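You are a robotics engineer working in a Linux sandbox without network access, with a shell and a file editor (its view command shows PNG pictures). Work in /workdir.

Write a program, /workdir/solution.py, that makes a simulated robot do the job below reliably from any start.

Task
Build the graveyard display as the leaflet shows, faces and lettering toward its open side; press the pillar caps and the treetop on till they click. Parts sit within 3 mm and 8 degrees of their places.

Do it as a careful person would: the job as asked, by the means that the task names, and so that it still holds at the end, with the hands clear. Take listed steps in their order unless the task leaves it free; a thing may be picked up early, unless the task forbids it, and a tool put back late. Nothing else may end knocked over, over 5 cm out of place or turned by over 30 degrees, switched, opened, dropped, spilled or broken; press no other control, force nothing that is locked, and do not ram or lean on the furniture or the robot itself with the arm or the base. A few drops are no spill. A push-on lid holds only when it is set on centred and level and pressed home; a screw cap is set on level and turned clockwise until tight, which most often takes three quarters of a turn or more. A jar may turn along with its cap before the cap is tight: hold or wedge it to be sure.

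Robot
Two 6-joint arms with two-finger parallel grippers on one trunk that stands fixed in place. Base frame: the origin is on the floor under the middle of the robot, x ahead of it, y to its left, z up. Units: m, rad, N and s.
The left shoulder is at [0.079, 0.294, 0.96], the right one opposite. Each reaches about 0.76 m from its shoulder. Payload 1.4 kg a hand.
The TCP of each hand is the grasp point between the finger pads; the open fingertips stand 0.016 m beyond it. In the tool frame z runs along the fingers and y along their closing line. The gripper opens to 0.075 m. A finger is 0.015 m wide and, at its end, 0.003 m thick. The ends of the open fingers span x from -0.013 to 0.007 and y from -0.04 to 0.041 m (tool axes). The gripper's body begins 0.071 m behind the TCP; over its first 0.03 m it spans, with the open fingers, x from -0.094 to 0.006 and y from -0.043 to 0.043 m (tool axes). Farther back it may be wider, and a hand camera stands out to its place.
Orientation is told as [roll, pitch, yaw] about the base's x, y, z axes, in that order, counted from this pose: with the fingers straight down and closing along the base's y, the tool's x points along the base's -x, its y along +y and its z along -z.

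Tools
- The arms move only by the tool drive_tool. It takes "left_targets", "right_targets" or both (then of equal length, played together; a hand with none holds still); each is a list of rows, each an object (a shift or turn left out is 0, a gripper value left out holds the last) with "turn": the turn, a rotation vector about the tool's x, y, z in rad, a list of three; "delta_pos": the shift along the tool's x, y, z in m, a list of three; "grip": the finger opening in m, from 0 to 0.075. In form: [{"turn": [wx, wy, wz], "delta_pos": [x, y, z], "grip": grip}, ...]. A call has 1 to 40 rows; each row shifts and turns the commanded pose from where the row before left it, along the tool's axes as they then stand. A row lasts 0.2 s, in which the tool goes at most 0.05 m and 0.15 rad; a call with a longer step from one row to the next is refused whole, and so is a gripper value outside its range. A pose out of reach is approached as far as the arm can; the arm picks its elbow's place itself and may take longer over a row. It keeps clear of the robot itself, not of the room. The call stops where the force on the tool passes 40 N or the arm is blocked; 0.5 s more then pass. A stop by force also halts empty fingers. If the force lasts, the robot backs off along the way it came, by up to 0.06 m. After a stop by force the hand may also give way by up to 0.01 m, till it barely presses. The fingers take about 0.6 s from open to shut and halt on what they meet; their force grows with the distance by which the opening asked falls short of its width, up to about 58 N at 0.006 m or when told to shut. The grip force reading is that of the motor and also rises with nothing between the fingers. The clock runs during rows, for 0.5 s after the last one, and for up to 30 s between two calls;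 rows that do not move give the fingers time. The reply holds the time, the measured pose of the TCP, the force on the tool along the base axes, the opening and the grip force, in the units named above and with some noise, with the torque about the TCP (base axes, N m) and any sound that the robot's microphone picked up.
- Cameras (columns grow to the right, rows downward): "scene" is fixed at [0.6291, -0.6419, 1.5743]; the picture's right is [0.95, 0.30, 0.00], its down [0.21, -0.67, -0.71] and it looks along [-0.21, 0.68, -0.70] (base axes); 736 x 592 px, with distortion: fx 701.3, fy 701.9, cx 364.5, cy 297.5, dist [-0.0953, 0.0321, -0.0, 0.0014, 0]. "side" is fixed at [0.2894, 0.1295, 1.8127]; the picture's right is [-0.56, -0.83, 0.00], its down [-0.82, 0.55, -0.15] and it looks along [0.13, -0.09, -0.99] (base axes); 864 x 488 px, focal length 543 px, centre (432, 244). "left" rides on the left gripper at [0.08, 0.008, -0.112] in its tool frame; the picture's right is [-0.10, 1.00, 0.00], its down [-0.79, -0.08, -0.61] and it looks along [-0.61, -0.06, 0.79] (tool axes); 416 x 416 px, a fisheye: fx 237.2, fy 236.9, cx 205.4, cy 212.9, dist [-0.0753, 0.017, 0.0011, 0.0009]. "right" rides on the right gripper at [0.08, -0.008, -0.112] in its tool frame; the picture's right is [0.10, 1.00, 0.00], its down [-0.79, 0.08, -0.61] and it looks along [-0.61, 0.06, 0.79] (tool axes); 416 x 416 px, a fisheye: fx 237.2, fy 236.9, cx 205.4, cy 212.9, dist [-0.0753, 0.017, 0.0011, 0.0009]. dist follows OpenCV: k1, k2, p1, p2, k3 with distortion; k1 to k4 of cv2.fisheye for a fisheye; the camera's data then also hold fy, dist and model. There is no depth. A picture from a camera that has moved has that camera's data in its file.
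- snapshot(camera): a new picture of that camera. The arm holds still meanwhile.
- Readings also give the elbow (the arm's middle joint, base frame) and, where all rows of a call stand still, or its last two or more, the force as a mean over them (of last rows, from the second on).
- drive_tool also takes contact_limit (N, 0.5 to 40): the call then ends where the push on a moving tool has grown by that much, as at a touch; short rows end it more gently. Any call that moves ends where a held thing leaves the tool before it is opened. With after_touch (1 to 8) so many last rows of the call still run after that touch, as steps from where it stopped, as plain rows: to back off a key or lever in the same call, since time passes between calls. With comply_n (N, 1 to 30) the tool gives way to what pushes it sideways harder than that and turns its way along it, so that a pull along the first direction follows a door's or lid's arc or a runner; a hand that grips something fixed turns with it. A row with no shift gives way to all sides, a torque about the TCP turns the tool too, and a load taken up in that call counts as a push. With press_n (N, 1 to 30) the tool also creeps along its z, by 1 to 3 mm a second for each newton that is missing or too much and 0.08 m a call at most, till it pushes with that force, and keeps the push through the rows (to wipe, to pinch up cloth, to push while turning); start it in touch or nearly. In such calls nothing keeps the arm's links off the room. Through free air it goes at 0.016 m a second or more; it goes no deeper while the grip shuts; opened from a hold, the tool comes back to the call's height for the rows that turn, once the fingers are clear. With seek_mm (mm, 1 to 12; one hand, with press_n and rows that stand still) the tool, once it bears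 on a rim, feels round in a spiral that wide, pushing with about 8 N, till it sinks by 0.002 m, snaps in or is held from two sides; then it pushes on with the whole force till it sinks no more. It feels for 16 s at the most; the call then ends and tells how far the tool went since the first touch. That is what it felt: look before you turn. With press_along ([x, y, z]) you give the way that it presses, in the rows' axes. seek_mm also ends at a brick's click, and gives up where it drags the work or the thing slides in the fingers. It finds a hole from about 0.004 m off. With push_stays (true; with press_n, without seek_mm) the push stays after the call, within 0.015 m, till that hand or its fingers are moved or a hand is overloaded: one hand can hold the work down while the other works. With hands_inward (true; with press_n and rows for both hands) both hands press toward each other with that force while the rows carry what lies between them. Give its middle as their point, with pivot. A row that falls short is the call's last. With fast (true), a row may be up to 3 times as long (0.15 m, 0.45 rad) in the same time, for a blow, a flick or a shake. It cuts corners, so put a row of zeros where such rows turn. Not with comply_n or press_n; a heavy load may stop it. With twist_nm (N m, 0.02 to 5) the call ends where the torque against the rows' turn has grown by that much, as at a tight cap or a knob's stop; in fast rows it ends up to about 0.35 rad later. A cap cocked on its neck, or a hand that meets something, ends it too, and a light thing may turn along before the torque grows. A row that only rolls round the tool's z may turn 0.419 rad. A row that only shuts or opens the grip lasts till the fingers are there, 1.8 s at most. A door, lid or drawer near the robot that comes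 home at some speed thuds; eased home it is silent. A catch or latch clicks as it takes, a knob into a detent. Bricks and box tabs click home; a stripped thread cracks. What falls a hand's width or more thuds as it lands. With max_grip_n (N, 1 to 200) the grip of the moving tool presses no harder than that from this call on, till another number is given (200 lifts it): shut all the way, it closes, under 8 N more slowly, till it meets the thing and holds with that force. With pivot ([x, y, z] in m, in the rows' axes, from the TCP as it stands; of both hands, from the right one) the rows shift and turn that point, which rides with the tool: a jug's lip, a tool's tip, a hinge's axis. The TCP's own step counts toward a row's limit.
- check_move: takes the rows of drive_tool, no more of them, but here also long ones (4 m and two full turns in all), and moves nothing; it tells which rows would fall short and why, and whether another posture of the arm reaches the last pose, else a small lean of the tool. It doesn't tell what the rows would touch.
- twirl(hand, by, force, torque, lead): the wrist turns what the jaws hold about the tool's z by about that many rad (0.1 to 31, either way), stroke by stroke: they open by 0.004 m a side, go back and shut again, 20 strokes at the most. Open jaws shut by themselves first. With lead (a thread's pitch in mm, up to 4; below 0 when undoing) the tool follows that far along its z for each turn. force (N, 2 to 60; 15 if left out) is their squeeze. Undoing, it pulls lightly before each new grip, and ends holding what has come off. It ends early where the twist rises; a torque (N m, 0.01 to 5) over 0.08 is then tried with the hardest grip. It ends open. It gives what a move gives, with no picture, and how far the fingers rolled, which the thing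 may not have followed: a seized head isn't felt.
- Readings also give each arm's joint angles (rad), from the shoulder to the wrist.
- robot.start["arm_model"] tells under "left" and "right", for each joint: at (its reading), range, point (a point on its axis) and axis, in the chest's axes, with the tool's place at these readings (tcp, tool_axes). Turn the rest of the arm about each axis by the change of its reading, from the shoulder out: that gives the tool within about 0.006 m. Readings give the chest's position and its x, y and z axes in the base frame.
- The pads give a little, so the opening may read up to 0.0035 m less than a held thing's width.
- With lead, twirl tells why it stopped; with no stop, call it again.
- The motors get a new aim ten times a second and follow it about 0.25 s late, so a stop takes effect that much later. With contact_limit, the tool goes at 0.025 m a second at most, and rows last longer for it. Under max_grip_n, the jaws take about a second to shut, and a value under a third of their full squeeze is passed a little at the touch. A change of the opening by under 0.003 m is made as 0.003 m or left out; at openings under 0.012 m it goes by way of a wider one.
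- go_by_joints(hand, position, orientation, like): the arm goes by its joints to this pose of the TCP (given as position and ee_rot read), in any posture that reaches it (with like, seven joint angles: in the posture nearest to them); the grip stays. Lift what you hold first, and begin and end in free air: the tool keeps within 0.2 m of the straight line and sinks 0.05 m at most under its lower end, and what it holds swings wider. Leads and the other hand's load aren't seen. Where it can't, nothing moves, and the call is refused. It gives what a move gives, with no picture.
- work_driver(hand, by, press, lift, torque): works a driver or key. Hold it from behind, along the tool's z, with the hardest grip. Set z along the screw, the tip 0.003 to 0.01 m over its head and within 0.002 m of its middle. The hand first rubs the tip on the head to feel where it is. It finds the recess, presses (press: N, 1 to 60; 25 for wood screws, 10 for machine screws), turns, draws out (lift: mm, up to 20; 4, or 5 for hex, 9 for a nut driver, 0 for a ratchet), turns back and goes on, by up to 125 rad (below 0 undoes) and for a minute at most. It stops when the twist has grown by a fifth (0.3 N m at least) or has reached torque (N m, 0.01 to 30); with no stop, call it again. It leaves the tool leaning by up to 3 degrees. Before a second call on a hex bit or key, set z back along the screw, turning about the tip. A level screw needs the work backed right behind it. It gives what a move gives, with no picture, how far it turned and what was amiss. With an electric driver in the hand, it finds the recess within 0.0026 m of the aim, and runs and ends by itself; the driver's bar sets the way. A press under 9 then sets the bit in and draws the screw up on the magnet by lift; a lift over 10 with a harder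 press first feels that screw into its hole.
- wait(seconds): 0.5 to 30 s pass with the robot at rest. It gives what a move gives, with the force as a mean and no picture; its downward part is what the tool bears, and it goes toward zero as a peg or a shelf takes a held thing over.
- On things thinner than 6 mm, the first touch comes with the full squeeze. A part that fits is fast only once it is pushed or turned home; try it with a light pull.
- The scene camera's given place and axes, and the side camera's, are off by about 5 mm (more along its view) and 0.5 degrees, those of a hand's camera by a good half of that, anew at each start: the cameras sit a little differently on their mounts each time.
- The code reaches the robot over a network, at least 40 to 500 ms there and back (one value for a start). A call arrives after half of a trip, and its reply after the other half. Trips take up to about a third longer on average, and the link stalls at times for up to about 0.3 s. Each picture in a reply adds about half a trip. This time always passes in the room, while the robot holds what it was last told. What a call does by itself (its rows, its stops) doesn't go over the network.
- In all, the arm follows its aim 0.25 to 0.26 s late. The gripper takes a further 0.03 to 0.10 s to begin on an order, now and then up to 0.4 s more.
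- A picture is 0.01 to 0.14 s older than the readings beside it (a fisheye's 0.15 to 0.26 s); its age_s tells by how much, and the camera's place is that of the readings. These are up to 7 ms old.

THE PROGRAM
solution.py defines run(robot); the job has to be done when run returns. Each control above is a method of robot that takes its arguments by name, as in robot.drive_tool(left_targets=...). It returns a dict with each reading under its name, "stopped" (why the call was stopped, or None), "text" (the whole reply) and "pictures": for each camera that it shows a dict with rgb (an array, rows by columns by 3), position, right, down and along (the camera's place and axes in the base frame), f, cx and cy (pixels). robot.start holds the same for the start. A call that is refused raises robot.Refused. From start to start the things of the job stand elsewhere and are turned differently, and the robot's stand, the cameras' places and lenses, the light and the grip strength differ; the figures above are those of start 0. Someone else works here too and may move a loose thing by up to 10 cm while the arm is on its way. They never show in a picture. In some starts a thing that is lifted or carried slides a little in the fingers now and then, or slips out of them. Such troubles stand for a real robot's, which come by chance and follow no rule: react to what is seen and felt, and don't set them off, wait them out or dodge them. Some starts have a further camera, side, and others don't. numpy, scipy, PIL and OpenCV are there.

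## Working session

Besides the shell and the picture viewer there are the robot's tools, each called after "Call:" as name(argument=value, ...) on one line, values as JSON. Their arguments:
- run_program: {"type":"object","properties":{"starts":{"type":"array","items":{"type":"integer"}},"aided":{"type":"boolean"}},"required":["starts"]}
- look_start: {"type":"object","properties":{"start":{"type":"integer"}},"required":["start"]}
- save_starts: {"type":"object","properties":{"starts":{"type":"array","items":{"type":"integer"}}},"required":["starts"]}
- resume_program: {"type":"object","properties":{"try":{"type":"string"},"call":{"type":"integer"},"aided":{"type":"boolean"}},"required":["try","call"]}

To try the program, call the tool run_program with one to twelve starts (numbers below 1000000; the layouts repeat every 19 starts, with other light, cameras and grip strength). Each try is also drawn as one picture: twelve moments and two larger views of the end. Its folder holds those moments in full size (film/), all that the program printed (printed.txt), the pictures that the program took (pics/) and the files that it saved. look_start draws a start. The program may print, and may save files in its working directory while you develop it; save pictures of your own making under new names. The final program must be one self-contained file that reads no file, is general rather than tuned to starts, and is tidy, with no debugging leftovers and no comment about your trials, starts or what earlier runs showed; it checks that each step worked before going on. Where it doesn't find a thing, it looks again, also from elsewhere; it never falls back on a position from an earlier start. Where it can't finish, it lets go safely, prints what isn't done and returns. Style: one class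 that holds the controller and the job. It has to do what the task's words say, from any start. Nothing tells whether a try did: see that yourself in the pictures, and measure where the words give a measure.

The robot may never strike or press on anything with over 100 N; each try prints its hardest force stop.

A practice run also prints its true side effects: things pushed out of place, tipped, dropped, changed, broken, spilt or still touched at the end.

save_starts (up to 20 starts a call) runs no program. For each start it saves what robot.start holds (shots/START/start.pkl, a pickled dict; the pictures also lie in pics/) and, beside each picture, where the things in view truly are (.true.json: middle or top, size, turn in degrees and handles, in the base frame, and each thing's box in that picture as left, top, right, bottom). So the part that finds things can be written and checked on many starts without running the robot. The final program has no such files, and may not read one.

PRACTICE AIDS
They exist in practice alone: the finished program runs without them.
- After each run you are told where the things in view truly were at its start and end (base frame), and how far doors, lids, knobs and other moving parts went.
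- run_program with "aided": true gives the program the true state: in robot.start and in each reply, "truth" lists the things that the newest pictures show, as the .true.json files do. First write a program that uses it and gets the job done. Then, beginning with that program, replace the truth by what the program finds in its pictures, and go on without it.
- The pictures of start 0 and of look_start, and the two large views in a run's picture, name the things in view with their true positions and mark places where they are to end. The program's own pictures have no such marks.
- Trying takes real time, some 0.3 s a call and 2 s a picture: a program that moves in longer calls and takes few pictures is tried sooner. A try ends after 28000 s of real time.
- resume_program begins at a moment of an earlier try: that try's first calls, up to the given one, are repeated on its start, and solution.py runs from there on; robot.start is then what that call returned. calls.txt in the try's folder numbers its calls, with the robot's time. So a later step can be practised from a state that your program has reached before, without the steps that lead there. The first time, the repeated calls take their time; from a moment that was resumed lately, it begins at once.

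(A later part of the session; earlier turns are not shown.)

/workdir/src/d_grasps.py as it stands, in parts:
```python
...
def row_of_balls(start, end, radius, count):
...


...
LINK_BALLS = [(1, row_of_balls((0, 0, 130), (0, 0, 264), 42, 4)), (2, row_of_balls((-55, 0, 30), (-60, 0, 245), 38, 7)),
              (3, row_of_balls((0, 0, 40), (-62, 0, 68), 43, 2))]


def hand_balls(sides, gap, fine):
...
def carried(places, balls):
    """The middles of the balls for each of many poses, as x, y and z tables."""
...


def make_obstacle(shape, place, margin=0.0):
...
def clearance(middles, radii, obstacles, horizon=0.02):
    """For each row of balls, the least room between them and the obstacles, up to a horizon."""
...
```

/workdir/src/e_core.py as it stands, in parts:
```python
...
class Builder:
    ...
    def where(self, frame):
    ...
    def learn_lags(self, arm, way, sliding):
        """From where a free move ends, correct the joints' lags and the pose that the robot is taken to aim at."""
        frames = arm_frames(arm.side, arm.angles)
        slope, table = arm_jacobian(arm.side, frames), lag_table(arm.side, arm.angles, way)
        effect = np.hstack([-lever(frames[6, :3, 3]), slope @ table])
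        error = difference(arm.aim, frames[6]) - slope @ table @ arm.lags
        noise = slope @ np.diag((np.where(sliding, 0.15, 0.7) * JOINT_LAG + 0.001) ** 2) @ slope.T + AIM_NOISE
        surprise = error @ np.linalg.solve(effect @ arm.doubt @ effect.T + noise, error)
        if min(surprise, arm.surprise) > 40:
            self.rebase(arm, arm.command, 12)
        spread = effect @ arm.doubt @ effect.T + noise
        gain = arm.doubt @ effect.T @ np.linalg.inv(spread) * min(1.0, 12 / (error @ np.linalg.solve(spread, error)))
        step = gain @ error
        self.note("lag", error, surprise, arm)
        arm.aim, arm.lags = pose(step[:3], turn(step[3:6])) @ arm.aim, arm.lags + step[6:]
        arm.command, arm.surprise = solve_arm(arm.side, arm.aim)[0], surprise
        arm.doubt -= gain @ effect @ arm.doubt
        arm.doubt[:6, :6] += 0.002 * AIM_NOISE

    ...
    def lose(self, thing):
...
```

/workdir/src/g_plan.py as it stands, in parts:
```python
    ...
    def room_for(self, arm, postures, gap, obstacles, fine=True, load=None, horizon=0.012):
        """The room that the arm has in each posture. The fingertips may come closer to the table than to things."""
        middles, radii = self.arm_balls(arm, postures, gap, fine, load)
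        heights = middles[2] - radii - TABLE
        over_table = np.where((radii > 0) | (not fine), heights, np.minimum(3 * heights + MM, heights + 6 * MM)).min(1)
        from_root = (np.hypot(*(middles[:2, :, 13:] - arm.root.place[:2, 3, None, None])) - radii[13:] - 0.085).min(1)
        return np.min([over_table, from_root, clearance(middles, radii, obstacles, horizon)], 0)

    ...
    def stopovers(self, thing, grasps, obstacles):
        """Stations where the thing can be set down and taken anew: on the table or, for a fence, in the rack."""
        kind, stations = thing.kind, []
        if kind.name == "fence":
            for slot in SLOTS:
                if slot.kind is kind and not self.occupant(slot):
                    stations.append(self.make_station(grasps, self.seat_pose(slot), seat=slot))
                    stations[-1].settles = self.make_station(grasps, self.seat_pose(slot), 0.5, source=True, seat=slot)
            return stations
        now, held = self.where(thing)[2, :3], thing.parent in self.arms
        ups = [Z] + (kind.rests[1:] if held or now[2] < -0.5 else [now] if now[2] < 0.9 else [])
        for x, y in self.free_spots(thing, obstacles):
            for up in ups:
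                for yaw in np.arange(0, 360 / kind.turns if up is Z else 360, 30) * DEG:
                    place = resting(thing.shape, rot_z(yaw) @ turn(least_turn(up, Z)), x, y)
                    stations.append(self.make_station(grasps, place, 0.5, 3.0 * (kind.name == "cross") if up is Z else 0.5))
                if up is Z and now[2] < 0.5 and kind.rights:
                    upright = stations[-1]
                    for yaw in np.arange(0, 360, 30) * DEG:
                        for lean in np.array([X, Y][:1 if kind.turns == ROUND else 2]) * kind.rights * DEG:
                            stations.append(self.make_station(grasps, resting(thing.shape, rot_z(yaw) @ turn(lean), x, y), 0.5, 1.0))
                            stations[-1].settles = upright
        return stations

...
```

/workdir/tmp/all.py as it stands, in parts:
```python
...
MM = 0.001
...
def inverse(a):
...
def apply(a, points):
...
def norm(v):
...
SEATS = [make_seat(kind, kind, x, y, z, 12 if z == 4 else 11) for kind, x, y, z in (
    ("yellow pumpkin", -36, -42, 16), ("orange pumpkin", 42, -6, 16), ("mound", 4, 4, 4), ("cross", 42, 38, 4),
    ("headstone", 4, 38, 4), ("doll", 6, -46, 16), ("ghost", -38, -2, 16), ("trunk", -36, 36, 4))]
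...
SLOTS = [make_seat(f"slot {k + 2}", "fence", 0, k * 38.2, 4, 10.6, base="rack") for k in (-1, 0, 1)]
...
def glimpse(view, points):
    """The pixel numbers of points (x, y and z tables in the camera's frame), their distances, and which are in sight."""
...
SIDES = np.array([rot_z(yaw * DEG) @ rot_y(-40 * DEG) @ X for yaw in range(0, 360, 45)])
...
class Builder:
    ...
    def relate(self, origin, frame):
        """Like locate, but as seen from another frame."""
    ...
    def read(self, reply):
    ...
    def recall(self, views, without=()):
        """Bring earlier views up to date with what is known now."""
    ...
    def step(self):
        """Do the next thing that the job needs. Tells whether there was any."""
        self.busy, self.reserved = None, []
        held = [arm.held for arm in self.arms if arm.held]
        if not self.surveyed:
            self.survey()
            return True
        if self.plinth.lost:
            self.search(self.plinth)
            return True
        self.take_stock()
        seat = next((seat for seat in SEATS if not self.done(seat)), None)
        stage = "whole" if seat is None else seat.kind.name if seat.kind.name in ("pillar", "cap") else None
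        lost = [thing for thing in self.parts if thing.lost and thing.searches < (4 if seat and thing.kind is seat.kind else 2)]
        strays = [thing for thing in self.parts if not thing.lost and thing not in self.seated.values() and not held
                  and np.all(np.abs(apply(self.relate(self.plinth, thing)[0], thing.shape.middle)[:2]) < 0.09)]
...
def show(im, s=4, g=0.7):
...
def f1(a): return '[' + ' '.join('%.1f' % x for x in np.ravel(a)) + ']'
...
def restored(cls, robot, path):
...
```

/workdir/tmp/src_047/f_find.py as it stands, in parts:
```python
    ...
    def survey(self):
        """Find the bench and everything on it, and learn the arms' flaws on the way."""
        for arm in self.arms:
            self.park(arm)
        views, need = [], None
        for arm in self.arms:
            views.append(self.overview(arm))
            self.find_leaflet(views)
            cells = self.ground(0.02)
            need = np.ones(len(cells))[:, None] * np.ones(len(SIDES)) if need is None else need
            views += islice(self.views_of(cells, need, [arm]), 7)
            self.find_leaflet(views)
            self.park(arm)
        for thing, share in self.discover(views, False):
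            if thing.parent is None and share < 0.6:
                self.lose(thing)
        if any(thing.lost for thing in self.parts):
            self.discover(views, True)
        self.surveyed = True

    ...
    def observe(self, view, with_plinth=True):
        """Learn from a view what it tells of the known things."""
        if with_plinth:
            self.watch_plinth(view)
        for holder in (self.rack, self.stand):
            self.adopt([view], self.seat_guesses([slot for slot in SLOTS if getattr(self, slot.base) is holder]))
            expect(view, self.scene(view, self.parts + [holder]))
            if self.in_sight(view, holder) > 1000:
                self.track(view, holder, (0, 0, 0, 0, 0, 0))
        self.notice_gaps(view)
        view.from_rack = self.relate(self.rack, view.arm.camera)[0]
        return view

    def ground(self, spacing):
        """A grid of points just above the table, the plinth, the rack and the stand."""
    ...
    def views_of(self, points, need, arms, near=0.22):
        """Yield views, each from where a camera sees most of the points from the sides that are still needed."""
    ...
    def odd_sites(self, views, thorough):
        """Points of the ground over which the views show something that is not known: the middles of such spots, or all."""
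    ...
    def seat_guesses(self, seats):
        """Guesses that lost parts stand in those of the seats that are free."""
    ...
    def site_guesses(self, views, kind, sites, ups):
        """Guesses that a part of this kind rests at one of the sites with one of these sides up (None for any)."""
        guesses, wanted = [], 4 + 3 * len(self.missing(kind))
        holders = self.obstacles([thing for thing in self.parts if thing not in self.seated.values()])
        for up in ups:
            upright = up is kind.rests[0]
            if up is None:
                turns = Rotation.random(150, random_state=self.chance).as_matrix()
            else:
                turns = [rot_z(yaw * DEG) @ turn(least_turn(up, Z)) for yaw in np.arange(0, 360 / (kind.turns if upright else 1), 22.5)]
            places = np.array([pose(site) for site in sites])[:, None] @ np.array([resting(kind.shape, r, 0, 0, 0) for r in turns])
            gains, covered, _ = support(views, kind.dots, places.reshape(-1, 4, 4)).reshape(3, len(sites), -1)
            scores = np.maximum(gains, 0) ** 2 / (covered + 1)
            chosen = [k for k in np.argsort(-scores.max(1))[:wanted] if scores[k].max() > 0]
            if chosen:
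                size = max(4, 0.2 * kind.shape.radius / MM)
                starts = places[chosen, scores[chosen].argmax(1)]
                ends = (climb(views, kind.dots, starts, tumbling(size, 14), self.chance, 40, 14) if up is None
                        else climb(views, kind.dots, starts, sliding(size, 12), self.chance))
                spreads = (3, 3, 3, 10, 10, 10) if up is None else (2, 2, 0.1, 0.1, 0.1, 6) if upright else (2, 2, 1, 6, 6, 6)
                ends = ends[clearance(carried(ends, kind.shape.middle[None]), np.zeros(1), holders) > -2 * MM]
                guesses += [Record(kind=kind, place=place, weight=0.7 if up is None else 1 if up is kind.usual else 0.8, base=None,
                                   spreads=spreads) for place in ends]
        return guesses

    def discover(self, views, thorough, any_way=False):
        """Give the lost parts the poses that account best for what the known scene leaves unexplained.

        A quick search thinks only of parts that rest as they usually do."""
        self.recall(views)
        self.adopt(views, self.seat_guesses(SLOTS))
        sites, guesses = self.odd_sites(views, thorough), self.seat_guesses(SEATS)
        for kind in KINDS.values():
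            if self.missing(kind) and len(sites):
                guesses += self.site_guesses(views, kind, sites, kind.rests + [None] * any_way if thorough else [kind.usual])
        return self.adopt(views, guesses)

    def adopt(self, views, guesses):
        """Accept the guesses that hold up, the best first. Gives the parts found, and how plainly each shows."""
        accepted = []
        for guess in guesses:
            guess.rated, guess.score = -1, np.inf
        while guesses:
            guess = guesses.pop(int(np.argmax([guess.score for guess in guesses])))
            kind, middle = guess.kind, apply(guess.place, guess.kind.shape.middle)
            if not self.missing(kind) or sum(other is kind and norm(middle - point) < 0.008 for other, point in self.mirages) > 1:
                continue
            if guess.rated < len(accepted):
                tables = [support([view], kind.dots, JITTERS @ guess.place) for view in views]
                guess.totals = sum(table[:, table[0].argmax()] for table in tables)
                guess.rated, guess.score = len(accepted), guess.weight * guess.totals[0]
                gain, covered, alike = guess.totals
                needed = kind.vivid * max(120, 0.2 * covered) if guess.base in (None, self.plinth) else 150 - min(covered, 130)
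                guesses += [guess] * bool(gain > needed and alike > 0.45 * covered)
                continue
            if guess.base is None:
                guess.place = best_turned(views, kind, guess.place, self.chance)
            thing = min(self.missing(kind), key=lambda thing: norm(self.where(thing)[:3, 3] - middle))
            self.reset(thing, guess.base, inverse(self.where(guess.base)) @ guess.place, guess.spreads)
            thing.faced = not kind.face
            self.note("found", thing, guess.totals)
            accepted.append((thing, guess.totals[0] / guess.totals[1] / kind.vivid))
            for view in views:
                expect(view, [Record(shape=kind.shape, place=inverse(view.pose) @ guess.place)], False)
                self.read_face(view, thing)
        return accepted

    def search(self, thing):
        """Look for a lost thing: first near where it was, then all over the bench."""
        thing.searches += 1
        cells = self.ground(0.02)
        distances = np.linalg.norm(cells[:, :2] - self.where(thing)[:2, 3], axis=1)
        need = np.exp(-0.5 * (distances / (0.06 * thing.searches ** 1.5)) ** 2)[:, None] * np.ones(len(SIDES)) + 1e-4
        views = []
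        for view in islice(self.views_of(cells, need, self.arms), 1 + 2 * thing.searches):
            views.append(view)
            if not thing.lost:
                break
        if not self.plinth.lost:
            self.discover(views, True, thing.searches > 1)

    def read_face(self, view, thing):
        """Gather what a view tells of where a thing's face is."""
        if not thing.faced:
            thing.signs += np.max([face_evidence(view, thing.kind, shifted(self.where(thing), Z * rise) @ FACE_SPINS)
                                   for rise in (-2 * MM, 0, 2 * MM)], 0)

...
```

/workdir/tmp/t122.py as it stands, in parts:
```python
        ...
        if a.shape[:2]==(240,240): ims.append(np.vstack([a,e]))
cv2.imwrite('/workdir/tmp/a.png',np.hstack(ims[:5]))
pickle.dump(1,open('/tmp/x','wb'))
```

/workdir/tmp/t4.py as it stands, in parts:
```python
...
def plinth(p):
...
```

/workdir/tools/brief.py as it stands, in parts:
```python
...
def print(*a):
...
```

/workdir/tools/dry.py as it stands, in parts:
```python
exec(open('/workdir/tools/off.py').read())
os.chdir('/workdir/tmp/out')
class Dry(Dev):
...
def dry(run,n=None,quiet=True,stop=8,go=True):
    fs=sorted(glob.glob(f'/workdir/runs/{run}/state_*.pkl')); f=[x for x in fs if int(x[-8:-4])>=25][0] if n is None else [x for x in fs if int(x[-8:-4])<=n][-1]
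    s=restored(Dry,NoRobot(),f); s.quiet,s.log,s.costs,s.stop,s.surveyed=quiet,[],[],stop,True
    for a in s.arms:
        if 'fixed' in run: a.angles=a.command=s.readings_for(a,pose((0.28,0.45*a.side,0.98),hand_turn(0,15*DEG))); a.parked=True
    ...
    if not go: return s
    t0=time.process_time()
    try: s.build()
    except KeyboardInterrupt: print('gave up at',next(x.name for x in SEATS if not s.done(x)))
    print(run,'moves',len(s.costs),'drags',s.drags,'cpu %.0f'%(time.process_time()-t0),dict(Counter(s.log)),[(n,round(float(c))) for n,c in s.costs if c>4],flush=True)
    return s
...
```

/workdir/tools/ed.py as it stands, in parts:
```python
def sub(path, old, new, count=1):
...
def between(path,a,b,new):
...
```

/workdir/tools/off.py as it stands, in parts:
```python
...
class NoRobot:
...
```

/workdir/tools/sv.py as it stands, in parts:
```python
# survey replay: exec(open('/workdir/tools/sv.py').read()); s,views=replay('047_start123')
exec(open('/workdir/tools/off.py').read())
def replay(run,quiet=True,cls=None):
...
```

```bash
cd /workdir; grep -h "FOUND" runs/047_start*/printed.txt | grep -E "fence|cross|headstone|trunk" | awk '{$1=$1};1' | cut -c1-130 | head -90; ls runs | tail -30
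```

```text
4 FOUND fence [650.6 183.3 744.0] up [0.0 0.0 1.0] yaw -94 [160.7 450.6 394.5]
4 FOUND fence [688.7 180.8 744.0] up [0.0 0.0 1.0] yaw -94 [57.4 300.3 219.6]
4 FOUND cross [627.3 -212.0 744.0] up [0.0 0.0 1.0] yaw -94 [46.2 137.7 85.1]
6 FOUND fence [609.3 190.1 744.0] up [0.0 0.0 1.0] yaw -92 [607.8 742.0 694.3]
12 FOUND trunk [635.7 -265.7 744.0] up [0.0 0.0 1.0] yaw -92 [190.5 269.3 250.4]
36 FOUND headstone [492.4 61.8 740.0] up [0.0 0.0 1.0] yaw -173 [3840.6 6583.0 5197.1]
36 FOUND headstone [492.3 61.7 740.0] up [0.0 0.0 1.0] yaw -174 [3695.5 6457.3 5197.7]
4 FOUND fence [652.6 262.4 744.0] up [0.0 0.0 1.0] yaw -90 [114.7 451.7 355.0]
4 FOUND fence [690.8 262.2 744.0] up [0.0 0.0 1.0] yaw -90 [66.8 310.0 233.3]
4 FOUND fence [614.4 262.6 744.0] up [0.0 0.0 1.0] yaw -90 [45.8 504.1 364.6]
4 FOUND trunk [653.3 -188.0 744.0] up [0.0 0.0 1.0] yaw -90 [85.9 107.3 104.5]
4 FOUND cross [653.6 -133.7 744.0] up [0.0 0.0 1.0] yaw -90 [63.0 147.9 104.7]
25 FOUND trunk [645.2 -202.9 744.0] up [0.0 0.0 1.0] yaw -91 [684.8 1194.9 936.7]
25 FOUND cross [646.0 -148.7 744.0] up [0.0 0.0 1.0] yaw -91 [635.3 1238.6 927.2]
27 FOUND fence [609.4 244.9 744.0] up [0.0 0.0 1.0] yaw -91 [260.7 478.9 463.7]
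36 FOUND headstone [409.9 181.7 740.0] up [0.0 0.0 1.0] yaw 93 [3331.8 6116.4 4916.7]
36 FOUND headstone [409.8 181.7 740.0] up [0.0 0.0 1.0] yaw 93 [3283.3 5971.7 4816.3]
4 FOUND fence [553.7 251.4 744.0] up [0.0 0.0 1.0] yaw -92 [221.7 621.7 544.2]
4 FOUND fence [515.5 252.4 744.0] up [0.0 0.0 1.0] yaw -92 [171.9 688.0 558.3]
4 FOUND fence [591.9 250.3 744.0] up [0.0 0.0 1.0] yaw -92 [151.3 421.6 369.9]
4 FOUND cross [546.0 -144.6 744.0] up [0.0 0.0 1.0] yaw -92 [92.9 192.1 142.4]
6 FOUND trunk [544.5 -198.9 744.0] up [0.0 0.0 1.0] yaw -92 [262.8 348.0 322.5]
36 FOUND headstone [390.3 -120.4 740.0] up [0.0 0.0 1.0] yaw 173 [5548.8 8236.6 6894.2]
4 FOUND fence [472.1 119.3 744.0] up [0.0 0.0 1.0] yaw -45 [152.9 753.7 559.0]
4 FOUND fence [499.0 146.5 744.0] up [0.0 0.0 1.0] yaw -45 [114.7 722.5 508.1]
4 FOUND fence [525.9 173.6 744.0] up [0.0 0.0 1.0] yaw -45 [69.8 678.7 444.3]
6 FOUND trunk [821.1 -168.2 744.0] up [0.0 0.0 1.0] yaw -45 [189.3 222.6 213.2]
6 FOUND cross [782.6 -130.0 744.0] up [0.0 0.0 1.0] yaw -45 [94.4 290.4 184.8]
37 FOUND headstone [565.0 166.5 740.0] up [0.0 0.0 1.0] yaw -66 [3202.4 5792.2 4981.3]
37 FOUND headstone [565.1 166.4 740.0] up [0.0 0.0 1.0] yaw -66 [3240.6 5793.4 5016.0]
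180 FOUND cross [773.2 -137.7 744.0] up [0.0 0.0 1.0] yaw -45 [271.3 694.5 461.7]
190 FOUND cross [773.2 -137.6 744.0] up [0.0 0.0 1.0] yaw -45 [292.6 1055.6 723.0]
246 FOUND cross [376.4 44.2 744.0] up [0.0 1.0 0.0] yaw 33 [2383.9 3712.2 2947.9]
614 FOUND fence [463.9 115.1 744.0] up [0.0 0.0 1.0] yaw -45 [219.7 4351.8 2072.4]
631 FOUND fence [463.9 115.2 744.0] up [0.0 0.0 1.0] yaw -45 [305.8 3487.7 1629.9]
648 FOUND fence [464.0 115.2 744.0] up [0.0 0.0 1.0] yaw -45 [380.0 3049.1 1645.5]
653 FOUND fence [491.1 142.1 744.0] up [0.0 0.0 1.0] yaw -45 [498.7 2307.6 1485.6]
667 FOUND fence [463.9 115.2 744.0] up [0.0 0.0 1.0] yaw -45 [996.1 4891.8 2662.2]
679 FOUND fence [464.0 115.2 744.0] up [0.0 0.0 1.0] yaw -45 [87.2 2372.9 1218.7]
691 FOUND fence [464.0 115.2 744.0] up [0.0 0.0 1.0] yaw -45 [426.9 2748.4 1486.6]
696 FOUND fence [464.0 115.2 744.0] up [0.0 0.0 1.0] yaw -45 [113.5 2493.4 1313.8]
708 FOUND fence [464.0 115.2 744.0] up [0.0 0.0 1.0] yaw -45 [626.6 3560.8 2088.2]
715 FOUND fence [464.0 115.3 744.0] up [0.0 0.0 1.0] yaw -45 [345.2 2611.9 1402.7]
732 FOUND fence [464.0 115.3 744.0] up [0.0 0.0 1.0] yaw -45 [459.2 3705.2 2076.3]
746 FOUND fence [464.0 115.3 744.0] up [0.0 0.0 1.0] yaw -45 [256.8 3103.3 1646.8]
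763 FOUND fence [464.0 115.3 744.0] up [0.0 0.0 1.0] yaw -45 [226.4 2681.4 1607.3]
768 FOUND fence [464.0 115.3 744.0] up [0.0 0.0 1.0] yaw -45 [738.5 3454.9 2156.0]
784 FOUND fence [464.0 115.3 744.0] up [0.0 0.0 1.0] yaw -45 [688.4 4389.8 2223.2]
797 FOUND fence [491.1 142.2 744.0] up [0.0 0.0 1.0] yaw -45 [718.8 2119.4 1336.2]
811 FOUND fence [464.0 115.3 744.0] up [0.0 0.0 1.0] yaw -45 [795.5 5320.6 2931.5]
816 FOUND fence [464.0 115.3 744.0] up [0.0 0.0 1.0] yaw -45 [184.7 2798.7 1387.1]
840 FOUND fence [491.1 142.2 744.0] up [0.0 0.0 1.0] yaw -45 [505.4 2488.8 1467.7]
853 FOUND fence [464.0 115.3 744.0] up [0.0 0.0 1.0] yaw -45 [821.7 2765.2 1749.2]
858 FOUND fence [464.0 115.3 744.0] up [0.0 0.0 1.0] yaw -45 [234.1 2552.3 1296.8]
870 FOUND fence [464.0 115.4 744.0] up [0.0 0.0 1.0] yaw -45 [297.0 3222.0 1635.8]
4 FOUND fence [647.8 184.4 744.0] up [0.0 0.0 1.0] yaw -93 [181.0 455.8 415.0]
4 FOUND fence [685.9 182.5 744.0] up [0.0 0.0 1.0] yaw -93 [60.0 278.5 209.6]
4 FOUND cross [631.1 -211.3 744.0] up [0.0 0.0 1.0] yaw -93 [47.1 137.4 84.4]
6 FOUND fence [606.8 191.0 744.0] up [0.0 0.0 1.0] yaw -92 [1544.7 1813.8 1726.3]
8 FOUND trunk [639.1 -266.3 744.0] up [0.0 0.0 1.0] yaw -91 [222.4 308.0 296.0]
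37 FOUND headstone [492.3 58.4 740.0] up [0.0 0.0 1.0] yaw 180 [7560.9 11922.3 9563.8]
4 FOUND fence [406.5 259.3 744.0] up [0.0 0.0 1.0] yaw -89 [181.3 921.6 678.5]
4 FOUND fence [444.7 260.2 744.0] up [0.0 0.0 1.0] yaw -89 [141.8 844.3 600.5]
4 FOUND fence [482.9 261.2 744.0] up [0.0 0.0 1.0] yaw -89 [149.1 726.7 540.4]
4 FOUND trunk [458.9 -189.8 744.0] up [0.0 0.0 1.0] yaw -89 [128.9 162.6 157.5]
4 FOUND cross [457.6 -135.6 744.0] up [0.0 0.0 1.0] yaw -89 [85.9 226.1 153.7]
36 FOUND headstone [374.4 -121.9 740.0] up [0.0 0.0 1.0] yaw 31 [6981.9 10607.9 8772.7]
4 FOUND fence [468.1 115.3 744.0] up [0.0 0.0 1.0] yaw -45 [220.2 754.1 617.7]
4 FOUND fence [495.0 142.4 744.0] up [0.0 0.0 1.0] yaw -45 [192.1 723.5 576.0]
4 FOUND fence [521.9 169.5 744.0] up [0.0 0.0 1.0] yaw -45 [135.0 682.2 502.9]
6 FOUND trunk [816.9 -172.5 744.0] up [0.0 0.0 1.0] yaw -45 [172.1 222.3 203.6]
6 FOUND cross [778.3 -134.2 744.0] up [0.0 0.0 1.0] yaw -45 [107.3 286.4 195.5]
37 FOUND headstone [564.8 163.9 740.0] up [0.0 0.0 1.0] yaw -62 [3167.9 5006.9 4336.8]
164 FOUND cross [772.8 -139.5 744.0] up [0.0 0.0 1.0] yaw -45 [211.1 985.0 559.4]
169 FOUND cross [772.8 -139.4 744.0] up [0.0 0.0 1.0] yaw -45 [21.1 634.8 304.6]
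209 FOUND cross [393.0 54.2 744.0] up [0.0 1.0 0.0] yaw 15 [2092.0 3780.4 2761.9]
249 FOUND cross [680.5 -286.9 744.0] up [0.0 1.0 0.0] yaw -149 [2344.8 3281.3 2723.6]
306 FOUND headstone [572.2 153.4 740.0] up [0.0 0.0 1.0] yaw -63 [2383.1 3253.1 2971.2]
651 FOUND fence [463.3 113.3 744.0] up [0.0 0.0 1.0] yaw -45 [109.9 2145.6 2119.0]
666 FOUND fence [517.5 167.2 744.0] up [0.0 0.0 1.0] yaw -45 [129.1 1412.7 732.9]
683 FOUND fence [517.4 167.2 744.0] up [0.0 0.0 1.0] yaw -45 [102.7 2492.9 1247.5]
699 FOUND fence [517.4 167.2 744.0] up [0.0 0.0 1.0] yaw -45 [46.2 3008.3 1517.2]
717 FOUND fence [568.9 228.0 742.0] up [0.0 1.0 0.0] yaw -46 [4308.6 6241.4 5071.7]
723 FOUND fence [517.4 167.2 744.0] up [0.0 0.0 1.0] yaw -45 [146.0 1667.9 1642.1]
745 FOUND fence [569.2 228.5 742.0] up [0.0 1.0 0.0] yaw -46 [4460.2 7063.3 5475.9]
753 FOUND fence [568.0 227.7 742.0] up [0.0 1.0 0.0] yaw -46 [5788.3 7615.4 6536.4]
759 FOUND fence [568.1 227.5 742.0] up [0.0 1.0 0.0] yaw -45 [5528.1 8103.0 6503.7]
766 FOUND fence [517.5 167.2 744.0] up [0.0 0.0 1.0] yaw -45 [276.7 4749.1 2566.0]
785 FOUND fence [568.5 229.0 742.0] up [0.0 1.0 0.0] yaw -45 [5533.7 6860.1 6050.6]
791 FOUND fence [568.2 227.2 742.0] up [0.0 1.0 0.0] yaw -46 [5087.5 7146.0 5880.0]
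end17
end18
end2
end3
end4
end5
end6
end7
end8
end9
fixed
fixed0
fixed1
fixed10
fixed11
fixed12
fixed13
fixed14
fixed15
fixed16
fixed17
fixed18
fixed2
fixed3
fixed4
fixed5
fixed6
fixed7
fixed8
fixed9
```

```bash
cd /workdir; grep -nE "ghost|TROUBLE|DRAG|handle" runs/047_start123/printed.txt | cut -c1-170 | head -90
```

```text
57:37 FOUND ghost [759.8 -217.0 751.7] up [1.0 0.0 0.0] yaw 166 [938.0 2144.1 1986.7] 
58:37 DRAG [-132.5 12.8 0.0] 124.52 8.41 ['yellow pumpkin', 'headstone', 'cap', 'treetop']
66:50 DRAG [-132.6 2.8 0.0] 124.37 7.69 ['yellow pumpkin', 'cap', 'treetop']
74:65 DRAG [-132.6 12.8 0.0] 124.40 7.00 ['cap', 'treetop']
82:79 DRAG [-132.6 12.8 0.0] 124.38 6.30 ['treetop']
90:94 DRAG [-132.6 12.8 0.0] 124.35 5.59 []
91:94   handle plinth left 3.3864872 47.59
214:250   ghost q0.12 s1.9 b0.33 
215:250   signs ghost 0 0.00 0.00
217:252   ghost q0.11 s2.2 b0.45 
218:252   signs ghost 0 0.00 0.00
220:254   ghost q0.11 s1.6 b0.40 
221:254   signs ghost 0 0.00 0.00
223:256   ghost q0.11 s0.6 b0.44 
224:256   signs ghost 0 0.00 0.00
225:256 TROUBLE no way to move the ghost
226:Setback: no way to move the ghost.
228:259   ghost q0.10 s1.8 b0.47 
229:259   signs ghost 0 0.00 0.00
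231:261   ghost q0.09 s1.7 b0.50 
232:261   signs ghost 0 0.00 0.00
233:263   ghost q0.13 s1.9 b0.32 
234:263   signs ghost 0 0.00 0.00
236:265   ghost q0.09 s0.8 b0.40 
237:265   signs ghost 0 0.00 0.00
238:265 TROUBLE no way to move the ghost
239:Setback: no way to move the ghost.
243:272 FOUND ghost [768.9 -218.8 740.0] up [0.0 0.0 1.0] yaw 88 [476.6 637.5 565.6] 
245:274   ghost q0.16 s1.7 b0.26 
246:274   signs ghost 0 0.00 0.00
249:276   ghost q0.10 s1.4 b0.26 
250:276   signs ghost 0 0.00 0.00
252:278   ghost q0.11 s1.1 b0.28 
253:278   signs ghost 0 0.00 0.00
255:280   ghost q0.05 s1.6 b0.53 
256:280   signs ghost 0 0.00 0.00
257:280 TROUBLE no way to move the ghost
258:Setback: no way to move the ghost.
260:282   ghost q0.06 s1.3 b0.57 
261:282   signs ghost 0 0.00 0.00
263:284   ghost q0.22 s0.9 b0.24 
264:284   signs ghost 0 0.00 0.00
266:286   ghost q0.08 s1.1 b0.47 
267:286   signs ghost 0 0.00 0.00
270:288   ghost q0.09 s1.1 b0.34 
271:288   signs ghost 0 0.00 0.00
272:288 TROUBLE no way to move the ghost
273:Setback: no way to move the ghost.
277:294 FOUND ghost [756.7 -216.0 751.7] up [1.0 0.0 0.0] yaw 163 [614.9 1625.7 1504.1] 
279:296   ghost q0.10 s2.2 b0.48 
280:296   signs ghost 0 0.00 0.00
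282:298   ghost q0.15 s1.3 b0.43 
283:298   signs ghost 0 0.00 0.00
285:300   ghost q0.12 s2.4 b0.50 
286:300   signs ghost 0 0.00 0.00
288:302   ghost q0.11 s1.3 b0.48 
289:302   signs ghost 0 0.00 0.00
290:302 TROUBLE no way to move the ghost
291:Setback: no way to move the ghost.
293:304   ghost q0.14 s1.8 b0.30 
294:304   signs ghost 0 0.00 0.00
296:306   ghost q0.21 s1.7 b0.23 
297:306   signs ghost 0 0.00 0.00
299:308   ghost q0.12 s0.3 b0.46 
300:308   signs ghost 0 0.00 0.00
303:310   ghost q0.13 s0.5 b0.39 
304:310   signs ghost 0 0.00 0.00
305:310 TROUBLE no way to move the ghost
306:Setback: no way to move the ghost.
311:316 FOUND ghost [787.7 -218.7 751.7] up [-1.0 0.0 0.0] yaw -175 [666.5 1443.5 1324.6] 
313:318   ghost q0.14 s2.8 b0.53 
314:318   signs ghost 30 0.00 0.00
316:320   ghost q0.20 s1.8 b0.48 
317:320   signs ghost 0 0.00 0.00
320:322   ghost q0.16 s1.1 b0.42 
321:322   signs ghost 0 0.00 0.00
323:324   ghost q0.12 s1.7 b0.53 
324:324   signs ghost 0 0.00 0.00
325:324 TROUBLE no way to move the ghost
326:Setback: no way to move the ghost.
328:326   ghost q0.18 s1.5 b0.50 
329:326   signs ghost 0 0.00 0.00
331:328   ghost q0.18 s1.0 b0.49 
332:328   signs ghost 0 0.00 0.00
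335:330   ghost q0.29 s1.9 b0.22 
336:330   signs ghost 105 0.00 0.00
338:332   ghost q0.16 s0.5 b0.43 
339:332   signs ghost 0 0.00 0.00
340:332 TROUBLE no way to move the ghost
341:Setback: no way to move the ghost.
```

```bash
cd /workdir; PYTHONPATH=tools python - <<'E'
from ed import *
sub('src/e_core.py','if min(surprise, arm.surprise) > 40:','if min(surprise, arm.surprise) > 20:')
sub('src/g_plan.py','''        return np.min([over_table, from_root, clearance(middles, radii, obstacles, horizon)], 0)''',
'''        return np.min([over_table, from_root, clearance(middles, radii + WRIST_SWAY * fine * (radii > 0.03), obstacles, horizon)], 0)''')
sub('src/d_grasps.py','''              (3, row_of_balls((0, 0, 40), (-62, 0, 68), 43, 2))]
''','''              (3, row_of_balls((0, 0, 40), (-62, 0, 68), 43, 2))]
WRIST_SWAY = np.float32(7 * MM)
''')
sub('src/f_find.py','''        for thing, share in self.discover(views, False):
            if thing.parent is None and share < 0.6:
                self.lose(thing)
        if any''','''        for latest in (views, views[len(views) // 2:]):
            for thing, share in self.discover(latest, False):
                if thing.parent is None and share < 0.6:
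                    self.lose(thing)
        if any''')
sub('src/f_find.py','''            self.adopt([view], self.seat_guesses([slot for slot in SLOTS if getattr(self, slot.base) is holder]))
''','''            if not self.surveyed:
                self.adopt([view], self.seat_guesses([slot for slot in SLOTS if getattr(self, slot.base) is holder]))
''')
sub('src/f_find.py','''        self.adopt(views, self.seat_guesses(SLOTS))
        sites, guesses = self.odd_sites(views, thorough), self.seat_guesses(SEATS)
''','''        if not self.surveyed:
            self.adopt(views, self.seat_guesses(SLOTS))
        sites, guesses = self.odd_sites(views, thorough), self.seat_guesses(SEATS + SLOTS * self.surveyed)
''')
sub('src/f_find.py','''                needed = kind.vivid * max(120, 0.2 * covered) if guess.base in (None, self.plinth) else 150 - min(covered, 130)
''','''                stocked = guess.base in (self.rack, self.stand) and not self.surveyed
                needed = 150 - min(covered, 130) if stocked else kind.vivid * max(120, 0.2 * covered)
''')
sub('src/f_find.py','''                ends = ends[clearance(carried(ends, kind.shape.middle[None]), np.zeros(1), holders) > -2 * MM]
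''','''                ends = ends[(clearance(carried(ends, kind.shape.middle[None]), np.zeros(1), holders) > -2 * MM)
                            & (clearance(carried(ends, kind.points), np.zeros(len(kind.points)), paper) > 0)]
''')
sub('src/f_find.py','''        for up in ups:
            upright''','''        paper = [make_obstacle(self.leaflet.shape, self.where(self.leaflet), 0.012 if kind.name in ("ghost", "doll") else -0.005)]
        for up in ups:
            upright''')
between('src/f_find.py','''    def search(self, thing):''','''    def read_face''','''    def search(self, thing):
        """Look for a lost thing: first near where it was, then, and after failures with it, all over the bench."""
        thing.searches += 1
        cells, effort = self.ground(0.02), min(thing.searches + thing.failures // 3, 4)
        distances = np.linalg.norm(cells[:, :2] - self.where(thing)[:2, 3], axis=1)
        need = np.exp(-0.5 * (distances / (0.06 * effort ** 1.5)) ** 2)[:, None] * np.ones(len(SIDES)) + 1e-4
        views = []
        for view in islice(self.views_of(cells, need, self.arms), 1 + 2 * effort):
            views.append(view)
            if not thing.lost:
                break
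        if not self.plinth.lost:
            self.discover(views, True, thing.searches > 1)

''')
E
sed -n '/def search/,/def read_face/p' src/f_find.py; cat tools/ed.py; cat tools/off.py
```

```text
    def search(self, thing):
        """Look for a lost thing: first near where it was, then, and after failures with it, all over the bench."""
        thing.searches += 1
        cells, effort = self.ground(0.02), min(thing.searches + thing.failures // 3, 4)
        distances = np.linalg.norm(cells[:, :2] - self.where(thing)[:2, 3], axis=1)
        need = np.exp(-0.5 * (distances / (0.06 * effort ** 1.5)) ** 2)[:, None] * np.ones(len(SIDES)) + 1e-4
        views = []
        for view in islice(self.views_of(cells, need, self.arms), 1 + 2 * effort):
            views.append(view)
            if not thing.lost:
                break
        if not self.plinth.lost:
            self.discover(views, True, thing.searches > 1)

    def read_face(self, view, thing):
def sub(path, old, new, count=1):
    path='/workdir/src/'+path if '/' not in path else path
    s=open(path).read(); assert s.count(old)>=1,(path,old); open(path,'w').write(s.replace(old,new,count))
def between(path,a,b,new):
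    path='/workdir/src/'+path if '/' not in path else path
    s=open(path).read(); i=s.index(a); j=s.index(b,i+1) if b else len(s); open(path,'w').write(s[:i]+new+s[j:])
# offline: exec(open('tools/off.py').read()); s=load('034_start1')
import os,glob,sys
os.environ['OPENBLAS_NUM_THREADS']='1'
exec(compile(''.join(open(f).read() for f in sorted(glob.glob('/workdir/src/[a-y]_*.py'))+['/workdir/tools/dev.py']),'/workdir/tmp/all.py','exec'))
open('/workdir/tmp/all.py','w').write(''.join(open(f).read() for f in sorted(glob.glob('/workdir/src/[a-y]_*.py'))+['/workdir/tools/dev.py']))
class NoRobot:
    start={}
    class Refused(Exception): pass
def load(run,n=None):
    fs=sorted(glob.glob(f'/workdir/runs/{run}/state_*.pkl')); f=fs[-1] if n is None else [x for x in fs if int(x[-8:-4])<=n][-1]
    print(f); return restored(Dev,NoRobot(),f)
import json
class Replay:
    """Gives the recorded pictures of a run by call number."""
    start={}
    class Refused(Exception): pass
    def __init__(s,run):
        d='/workdir/runs/'+run; snaps=[int(l.split()[0]) for l in open(d+'/calls.txt') if 'snapshot' in l]
        fs=[f for f in sorted(glob.glob(d+'/pics/*.png'),key=lambda f:int(f.split('/')[-1].split('_')[0]) if f.split('/')[-1][0].isdigit() else 0) if '/000_' not in f and '_end' not in f]
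        s.files=dict(zip(snaps[-len(fs):],fs)); s.at=0
    def snapshot(s,camera):
        f=s.files[s.at]; p=json.load(open(f[:-4]+'.json')); p['rgb']=cv2.imread(f)[...,::-1]; s.last=p
        if 'centre' in p: p['cx'],p['cy']=p['centre']
        return {'pictures':{camera:p}}
def shot(s,R,arm,n):
    s.robot.r=R; R.at=n; s.robot.n=n-1; return s.snapshot(arm)
def shot2(s,R,n):
    R.at=n; name='left' if 'left' in R.files[n] else 'right'; arm=s.arms[name=='right']; p=R.snapshot(name)['pictures'][name]
    arm.position=(inverse(arm_root(arm.side)) @ given_pose(p) @ inverse(CAMERA_MOUNTS[arm.side]))[:3,3]; arm.gap=.075; arm.way=np.zeros(6); s.wander(arm,.3); return shot(s,R,arm,n)
def true_of(st,word):
    T=json.load(open(glob.glob(f'/workdir/shots/{st}/pics/*scene.true.json')[0])); T=T['things'] if isinstance(T,dict) else T
    return [t for t in T if word in t['name']]
```

```bash
cd /workdir; sed -i 's/0.012 if kind.name in ("ghost", "doll") else -0.005/0.012 if kind.name == "ghost" else -0.005/' src/f_find.py
cat > tmp/t200.py <<'E'
exec(open('/workdir/tools/sv.py').read())
os.chdir('/workdir/tmp/out')
for run in sys.argv[1:]:
    t0=time.process_time()
    s,views=replay(run); log=[]
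    for k,latest in enumerate((views, views[len(views)//2:])):
        for thing, share in s.discover(latest, False):
            if thing.parent is None and share < 0.6: s.lose(thing); log.append((k,'weak',thing.kind.name,round(share,2)))
            elif k: log.append((k,'ok',thing.kind.name,round(share,2)))
    if any(t.lost for t in s.parts): log+=[(2,t.kind.name,round(sh,2)) for t,sh in s.discover(views,True)]
    ref=restored(Dev,NoRobot(),sorted(glob.glob(f'/workdir/runs/{run}/state_*.pkl'))[1])
    diff=[]
    for t in s.parts:
        if t.lost: diff.append((t.kind.name,'LOST')); continue
        d=min([norm(apply(s.relate(s.rack,t)[0],t.shape.middle)-apply(ref.relate(ref.rack,u)[0],t.shape.middle)) for u in ref.parts if u.kind.name==t.kind.name and not u.lost]+[9])
        if d>.006: diff.append((t.kind.name,round(d*1e3),f1(apply(s.where(t),t.shape.middle)*1e3)))
    paper=[make_obstacle(s.leaflet.shape,s.where(s.leaflet))]
    near=min((clearance(carried(s.where(t)[None],t.kind.points),np.zeros(len(t.kind.points)),paper,.2)[0],t.kind.name) for t in s.parts if not t.lost)
    print(run,log,'DIFF',diff,'near leaflet %.0f %s'%(near[0]*1e3,near[1]),'cpu %.0f'%(time.process_time()-t0),flush=True)
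E
(python tmp/t200.py 047_start123 047_start104 047_start142 047_start127 047_start99 047_start113 047_start105 047_start121 > tmp/t200a.txt 2>&1 &) ; python tmp/t200.py 045_start96 045_start97 045_start98 045_start100 045_start101 045_start103 045_start106 045_start108 > tmp/t200b.txt 2>&1; cat tmp/t200a.txt tmp/t200b.txt
```

```text
047_start123 [(0, 'weak', 'doll', np.float64(0.54)), (0, 'weak', 'pillar', np.float64(0.45)), (0, 'weak', 'treetop', np.float64(0.27)), (1, 'weak', 'doll', np.float64(0.49)), (1, 'ok', 'treetop', np.float64(0.83)), (1, 'ok', 'ghost', np.float64(0.74)), (2, 'doll', np.float64(0.86)), (2, 'pillar', np.float64(0.46))] DIFF [('ghost', 414, '[427.7 -1.3 759.5]')] near leaflet 28 pillar cpu 14
047_start104 [(0, 'weak', 'headstone', np.float64(0.58)), (0, 'weak', 'doll', np.float64(0.47)), (0, 'weak', 'pillar', np.float64(0.58)), (1, 'weak', 'doll', np.float64(0.55)), (1, 'weak', 'headstone', np.float64(0.58)), (2, 'doll', np.float64(0.83)), (2, 'headstone', np.float64(0.57)), (2, 'pillar', np.float64(0.59))] DIFF [] near leaflet 7 pillar cpu 18
047_start142 [(0, 'weak', 'doll', np.float64(0.51)), (0, 'weak', 'pillar', np.float64(0.56)), (1, 'weak', 'doll', np.float64(0.5)), (2, 'doll', np.float64(0.87)), (2, 'pillar', np.float64(0.55))] DIFF [] near leaflet 15 pillar cpu 14
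047_start127 [(0, 'weak', 'pillar', np.float64(0.59)), (0, 'weak', 'pillar', np.float64(0.43)), (1, 'weak', 'pillar', np.float64(0.33)), (1, 'weak', 'pillar', np.float64(0.32)), (2, 'pillar', np.float64(0.6)), (2, 'pillar', np.float64(0.45))] DIFF [] near leaflet 31 treetop cpu 12
047_start99 [(0, 'weak', 'pillar', np.float64(0.55)), (0, 'weak', 'cap', np.float64(0.37)), (1, 'weak', 'pillar', np.float64(0.54)), (1, 'weak', 'cap', np.float64(0.4)), (2, 'doll', np.float64(0.71)), (2, 'pillar', np.float64(0.55))] DIFF [('cap', 'LOST')] near leaflet 26 treetop cpu 16
047_start113 [(0, 'weak', 'doll', np.float64(0.35)), (0, 'weak', 'pillar', np.float64(0.4)), (1, 'weak', 'doll', np.float64(0.39)), (2, 'doll', np.float64(0.65)), (2, 'pillar', np.float64(0.41))] DIFF [] near leaflet 43 doll cpu 15
045_start96 [(0, 'weak', 'pillar', np.float64(0.57)), (1, 'ok', 'pillar', np.float64(0.62))] DIFF [] near leaflet 28 headstone cpu 10
045_start97 [(0, 'weak', 'cap', np.float64(0.53)), (0, 'weak', 'pillar', np.float64(0.36)), (1, 'weak', 'pillar', np.float64(0.37)), (1, 'weak', 'cap', np.float64(0.52)), (2, 'headstone', np.float64(0.59)), (2, 'pillar', np.float64(0.37))] DIFF [('cap', 'LOST')] near leaflet 43 headstone cpu 17
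045_start98 [(2, 'doll', np.float64(0.44))] DIFF [] near leaflet 22 doll cpu 13
045_start100 [(0, 'weak', 'doll', np.float64(0.54)), (0, 'weak', 'cap', np.float64(0.59)), (1, 'ok', 'doll', np.float64(0.89)), (2, 'cap', np.float64(0.62))] DIFF [] near leaflet 24 headstone cpu 12
045_start101 [(0, 'weak', 'pillar', np.float64(0.55)), (2, 'pillar', np.float64(0.55))] DIFF [] near leaflet 25 mound cpu 12
045_start103 [(0, 'weak', 'pillar', np.float64(0.6)), (0, 'weak', 'pillar', np.float64(0.55)), (1, 'weak', 'pillar', np.float64(0.39)), (2, 'pillar', np.float64(0.63)), (2, 'pillar', np.float64(0.53))] DIFF [] near leaflet 45 treetop cpu 12
045_start106 [] DIFF [] near leaflet 21 mound cpu 10
045_start108 [(0, 'weak', 'doll', np.float64(0.48)), (0, 'weak', 'pillar', np.float64(0.55)), (0, 'weak', 'pillar', np.float64(0.53)), (1, 'weak', 'doll', np.float64(0.47)), (1, 'weak', 'pillar', np.float64(0.44)), (1, 'weak', 'pillar', np.float64(0.4)), (2, 'doll', np.float64(0.85)), (2, 'pillar', np.float64(0.55)), (2, 'pillar', np.float64(0.54))] DIFF [] near leaflet 30 treetop cpu 16
```

```bash
cd /workdir; grep -n "FOUND" runs/047_start99/printed.txt | cut -c1-150 | head -30; grep -n "FOUND cap" runs/045_start97/printed.txt | cut -c1-150 | head; cat tmp/t200a.txt | tail -2 | sed 's/np.float64//g'
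```

```text
3:4 FOUND fence [588.7 353.9 744.0] up [0.0 0.0 1.0] yaw -90 [190.4 498.6 447.4] 
4:4 FOUND fence [550.5 354.1 744.0] up [0.0 0.0 1.0] yaw -90 [139.8 555.3 459.8] 
5:4 FOUND fence [512.3 354.3 744.0] up [0.0 0.0 1.0] yaw -90 [112.0 545.2 429.4] 
7:4 FOUND trunk [551.3 -96.2 744.0] up [0.0 0.0 1.0] yaw -90 [125.4 166.9 157.7] 
8:4 FOUND cross [551.6 -41.9 744.0] up [0.0 0.0 1.0] yaw -90 [76.9 232.4 141.7] 
43:36 FOUND pillar [386.5 189.1 740.0] up [0.0 0.0 1.0] yaw 152 [8643.9 10830.2 10110.2] 
44:36 FOUND mound [431.7 -123.7 740.0] up [0.0 0.0 1.0] yaw 60 [5474.5 7454.9 6025.6] 
45:36 FOUND headstone [495.3 5.4 740.0] up [0.0 0.0 1.0] yaw 92 [4525.4 6964.7 5826.4] 
46:36 FOUND pillar [442.5 355.5 740.0] up [0.0 0.0 1.0] yaw 167 [4333.7 6198.2 5718.2] 
47:36 FOUND ghost [351.4 148.7 740.0] up [0.0 0.0 1.0] yaw -173 [3942.7 4675.4 4429.1] 
48:36 FOUND orange pumpkin [367.4 -83.8 740.0] up [0.0 0.0 1.0] yaw -5 [3889.9 4922.5 4135.8] 
49:36 FOUND pillar [327.7 302.9 740.0] up [0.0 0.0 1.0] yaw 112 [3765.5 5409.7 5055.5] 
50:36 FOUND treetop [627.4 -121.7 748.3] up [-0.1 -1.0 0.1] yaw -42 [3275.7 3955.2 3537.0] 
51:36 FOUND cap [392.1 329.2 740.0] up [0.0 0.0 1.0] yaw 5 [2431.5 2918.8 2756.7] 
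52:36 FOUND cap [364.5 259.4 740.0] up [0.0 0.0 1.0] yaw -2 [2130.1 2533.5 2416.7] 
53:36 FOUND pillar [619.7 281.2 740.0] up [0.0 0.0 1.0] yaw 41 [2098.6 3930.6 3619.2] 
54:36 FOUND yellow pumpkin [344.4 -3.6 740.0] up [0.0 0.0 1.0] yaw -13 [2001.4 2676.9 2161.6] 
55:36 FOUND cap [402.8 418.0 740.0] up [0.0 0.0 1.0] yaw 6 [1932.1 2351.3 2227.5] 
56:36 FOUND cap [576.6 32.5 740.0] up [0.0 0.0 1.0] yaw -6 [953.2 2430.8 1633.1] 
57:36 FOUND doll [594.8 36.2 740.0] up [0.0 0.0 1.0] yaw -78 [3437.8 9719.6 5975.6] 
58:36 FOUND pillar [619.5 280.8 740.0] up [0.0 0.0 1.0] yaw 43 [2111.1 3903.3 3594.0] 
75:49 FOUND doll [628.5 -5.1 740.0] up [0.0 0.0 1.0] yaw -88 [1042.1 3836.3 2642.2] 
88:60 FOUND cap [631.9 -1.7 744.1] up [0.7 -0.3 -0.6] yaw -160 [147.4 415.4 266.3] 
277:285 FOUND cap [646.4 -98.8 740.0] up [0.0 0.0 1.0] yaw 28 [297.0 1318.6 979.7] 
707:609 FOUND cap [368.6 -65.1 740.0] up [0.0 0.0 1.0] yaw 0 [160.6 742.8 499.8] 
740:646 FOUND cap [531.9 454.7 753.2] up [0.0 0.5 -0.9] yaw 99 [323.4 469.4 418.3] 
750:656 FOUND cap [534.5 459.0 740.0] up [0.0 0.0 1.0] yaw 33 [1698.7 2257.3 1918.9] 
51:36 FOUND cap [314.5 -45.0 740.0] up [0.0 0.0 1.0] yaw 5 [3113.6 3666.8 3475.8] 
53:36 FOUND cap [399.2 329.8 740.0] up [0.0 0.0 1.0] yaw -9 [2367.3 2785.6 2634.9] 
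54:36 FOUND cap [552.1 -7.2 740.0] up [0.0 0.0 1.0] yaw 24 [1918.5 3621.0 2504.6] 
57:36 FOUND cap [272.1 342.0 740.0] up [0.0 0.0 1.0] yaw -22 [879.5 1103.8 1043.8] 
452:455 FOUND cap [538.0 423.0 740.0] up [0.0 0.0 1.0] yaw 24 [784.8 1107.8 956.8] 
047_start99 [(0, 'weak', 'pillar', (0.55)), (0, 'weak', 'cap', (0.37)), (1, 'weak', 'pillar', (0.54)), (1, 'weak', 'cap', (0.4)), (2, 'doll', (0.71)), (2, 'pillar', (0.55))] DIFF [('cap', 'LOST')] near leaflet 26 treetop cpu 16
047_start113 [(0, 'weak', 'doll', (0.35)), (0, 'weak', 'pillar', (0.4)), (1, 'weak', 'doll', (0.39)), (2, 'doll', (0.65)), (2, 'pillar', (0.41))] DIFF [] near leaflet 43 doll cpu 15
```

```bash
cd /workdir; cat > tmp/t201.py <<'E'
exec(open('/workdir/tools/sv.py').read())
os.chdir('/workdir/tmp/out')
rows=[]
for run,p in (('047_start99',(.5345,.459,.747)),('045_start97',(.538,.423,.747))):
    s,views=replay(run); s.recall(views); tiles=[]
    print(run, apply(inverse(s.where(s.rack)),np.array(p))*1e3)
    for k,v in enumerate(views):
        px,d,clear=glimpse(v,apply(inverse(v.pose),np.array([p])).T)
        if px[0]>0:
            r,c=divmod(int(px[0]),v.lens.width); im=cv2.copyMakeBorder(v.image,40,40,40,40,0)[r:r+80,c:c+80]
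            t=show(im,2).copy(); cv2.putText(t,f'{k} {d[0]:.2f} {int(clear[0])}',(2,12),0,.45,(0,0,255)); tiles.append(t)
    tiles=(tiles+[np.zeros((160,160,3),np.uint8)]*8)[:8]; rows.append(np.hstack(tiles))
cv2.imwrite('/workdir/tmp/a.png',np.vstack(rows))
E
python tmp/t201.py
```

```text
047_start99 [-106.41  -15.63    7.  ]
045_start97 [-107.32   46.95    7.  ]
```

View /workdir/tmp/a.png

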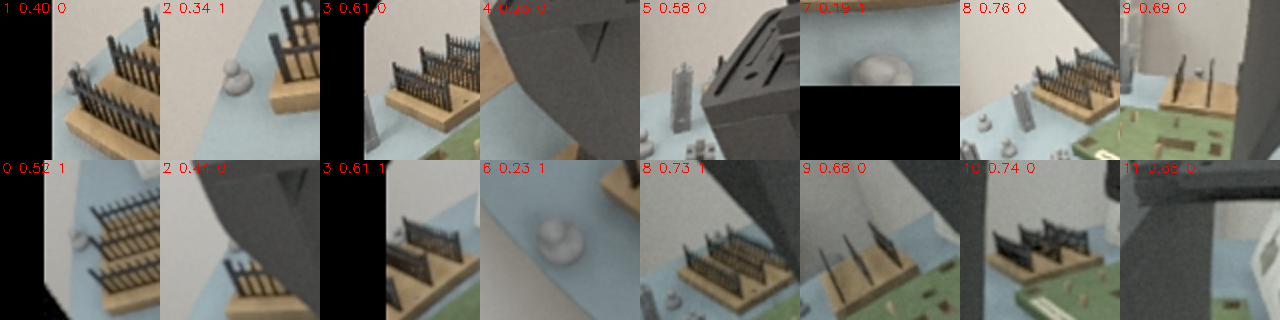

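```bash
cd /workdir; PYTHONPATH=tools python - <<'E'
from ed import *
sub('src/f_find.py','''        return self.adopt(views, guesses)

    def adopt''','''        found = self.adopt(views, guesses)
        if found and thorough and any(thing.lost for thing in self.parts):
            found += self.discover(views, thorough, any_way)
        return found

    def adopt''')
E
python tmp/t200.py 047_start99 045_start97 | sed 's/np.float64//g'; cat tmp/t200a.txt | tail -2 | sed 's/np.float64//g'
```

```text
047_start99 [(0, 'weak', 'pillar', (0.55)), (0, 'weak', 'cap', (0.37)), (1, 'weak', 'pillar', (0.54)), (1, 'weak', 'cap', (0.4)), (2, 'doll', (0.71)), (2, 'pillar', (0.55)), (2, 'cap', (0.61))] DIFF [('cap', 137, '[532.5 457.7 751.2]')] near leaflet 26 treetop cpu 20
045_start97 [(0, 'weak', 'cap', (0.53)), (0, 'weak', 'pillar', (0.36)), (1, 'weak', 'pillar', (0.37)), (1, 'weak', 'cap', (0.52)), (2, 'headstone', (0.59)), (2, 'pillar', (0.37)), (2, 'cap', (0.63))] DIFF [('cap', 167, '[536.7 423.9 751.2]')] near leaflet 43 headstone cpu 20
047_start105 [(0, 'weak', 'headstone', (0.55)), (0, 'weak', 'orange pumpkin', (0.53)), (0, 'weak', 'yellow pumpkin', (0.59)), (1, 'weak', 'orange pumpkin', (0.48)), (1, 'ok', 'headstone', (0.61)), (1, 'weak', 'yellow pumpkin', (0.5)), (2, 'treetop', (0.63)), (2, 'orange pumpkin', (0.54)), (2, 'yellow pumpkin', (0.59)), (2, 'doll', (0.23))] DIFF [] near leaflet 24 doll cpu 20
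047_start121 [(0, 'weak', 'headstone', (0.55)), (2, 'headstone', (0.58))] DIFF [] near leaflet 32 headstone cpu 14
```

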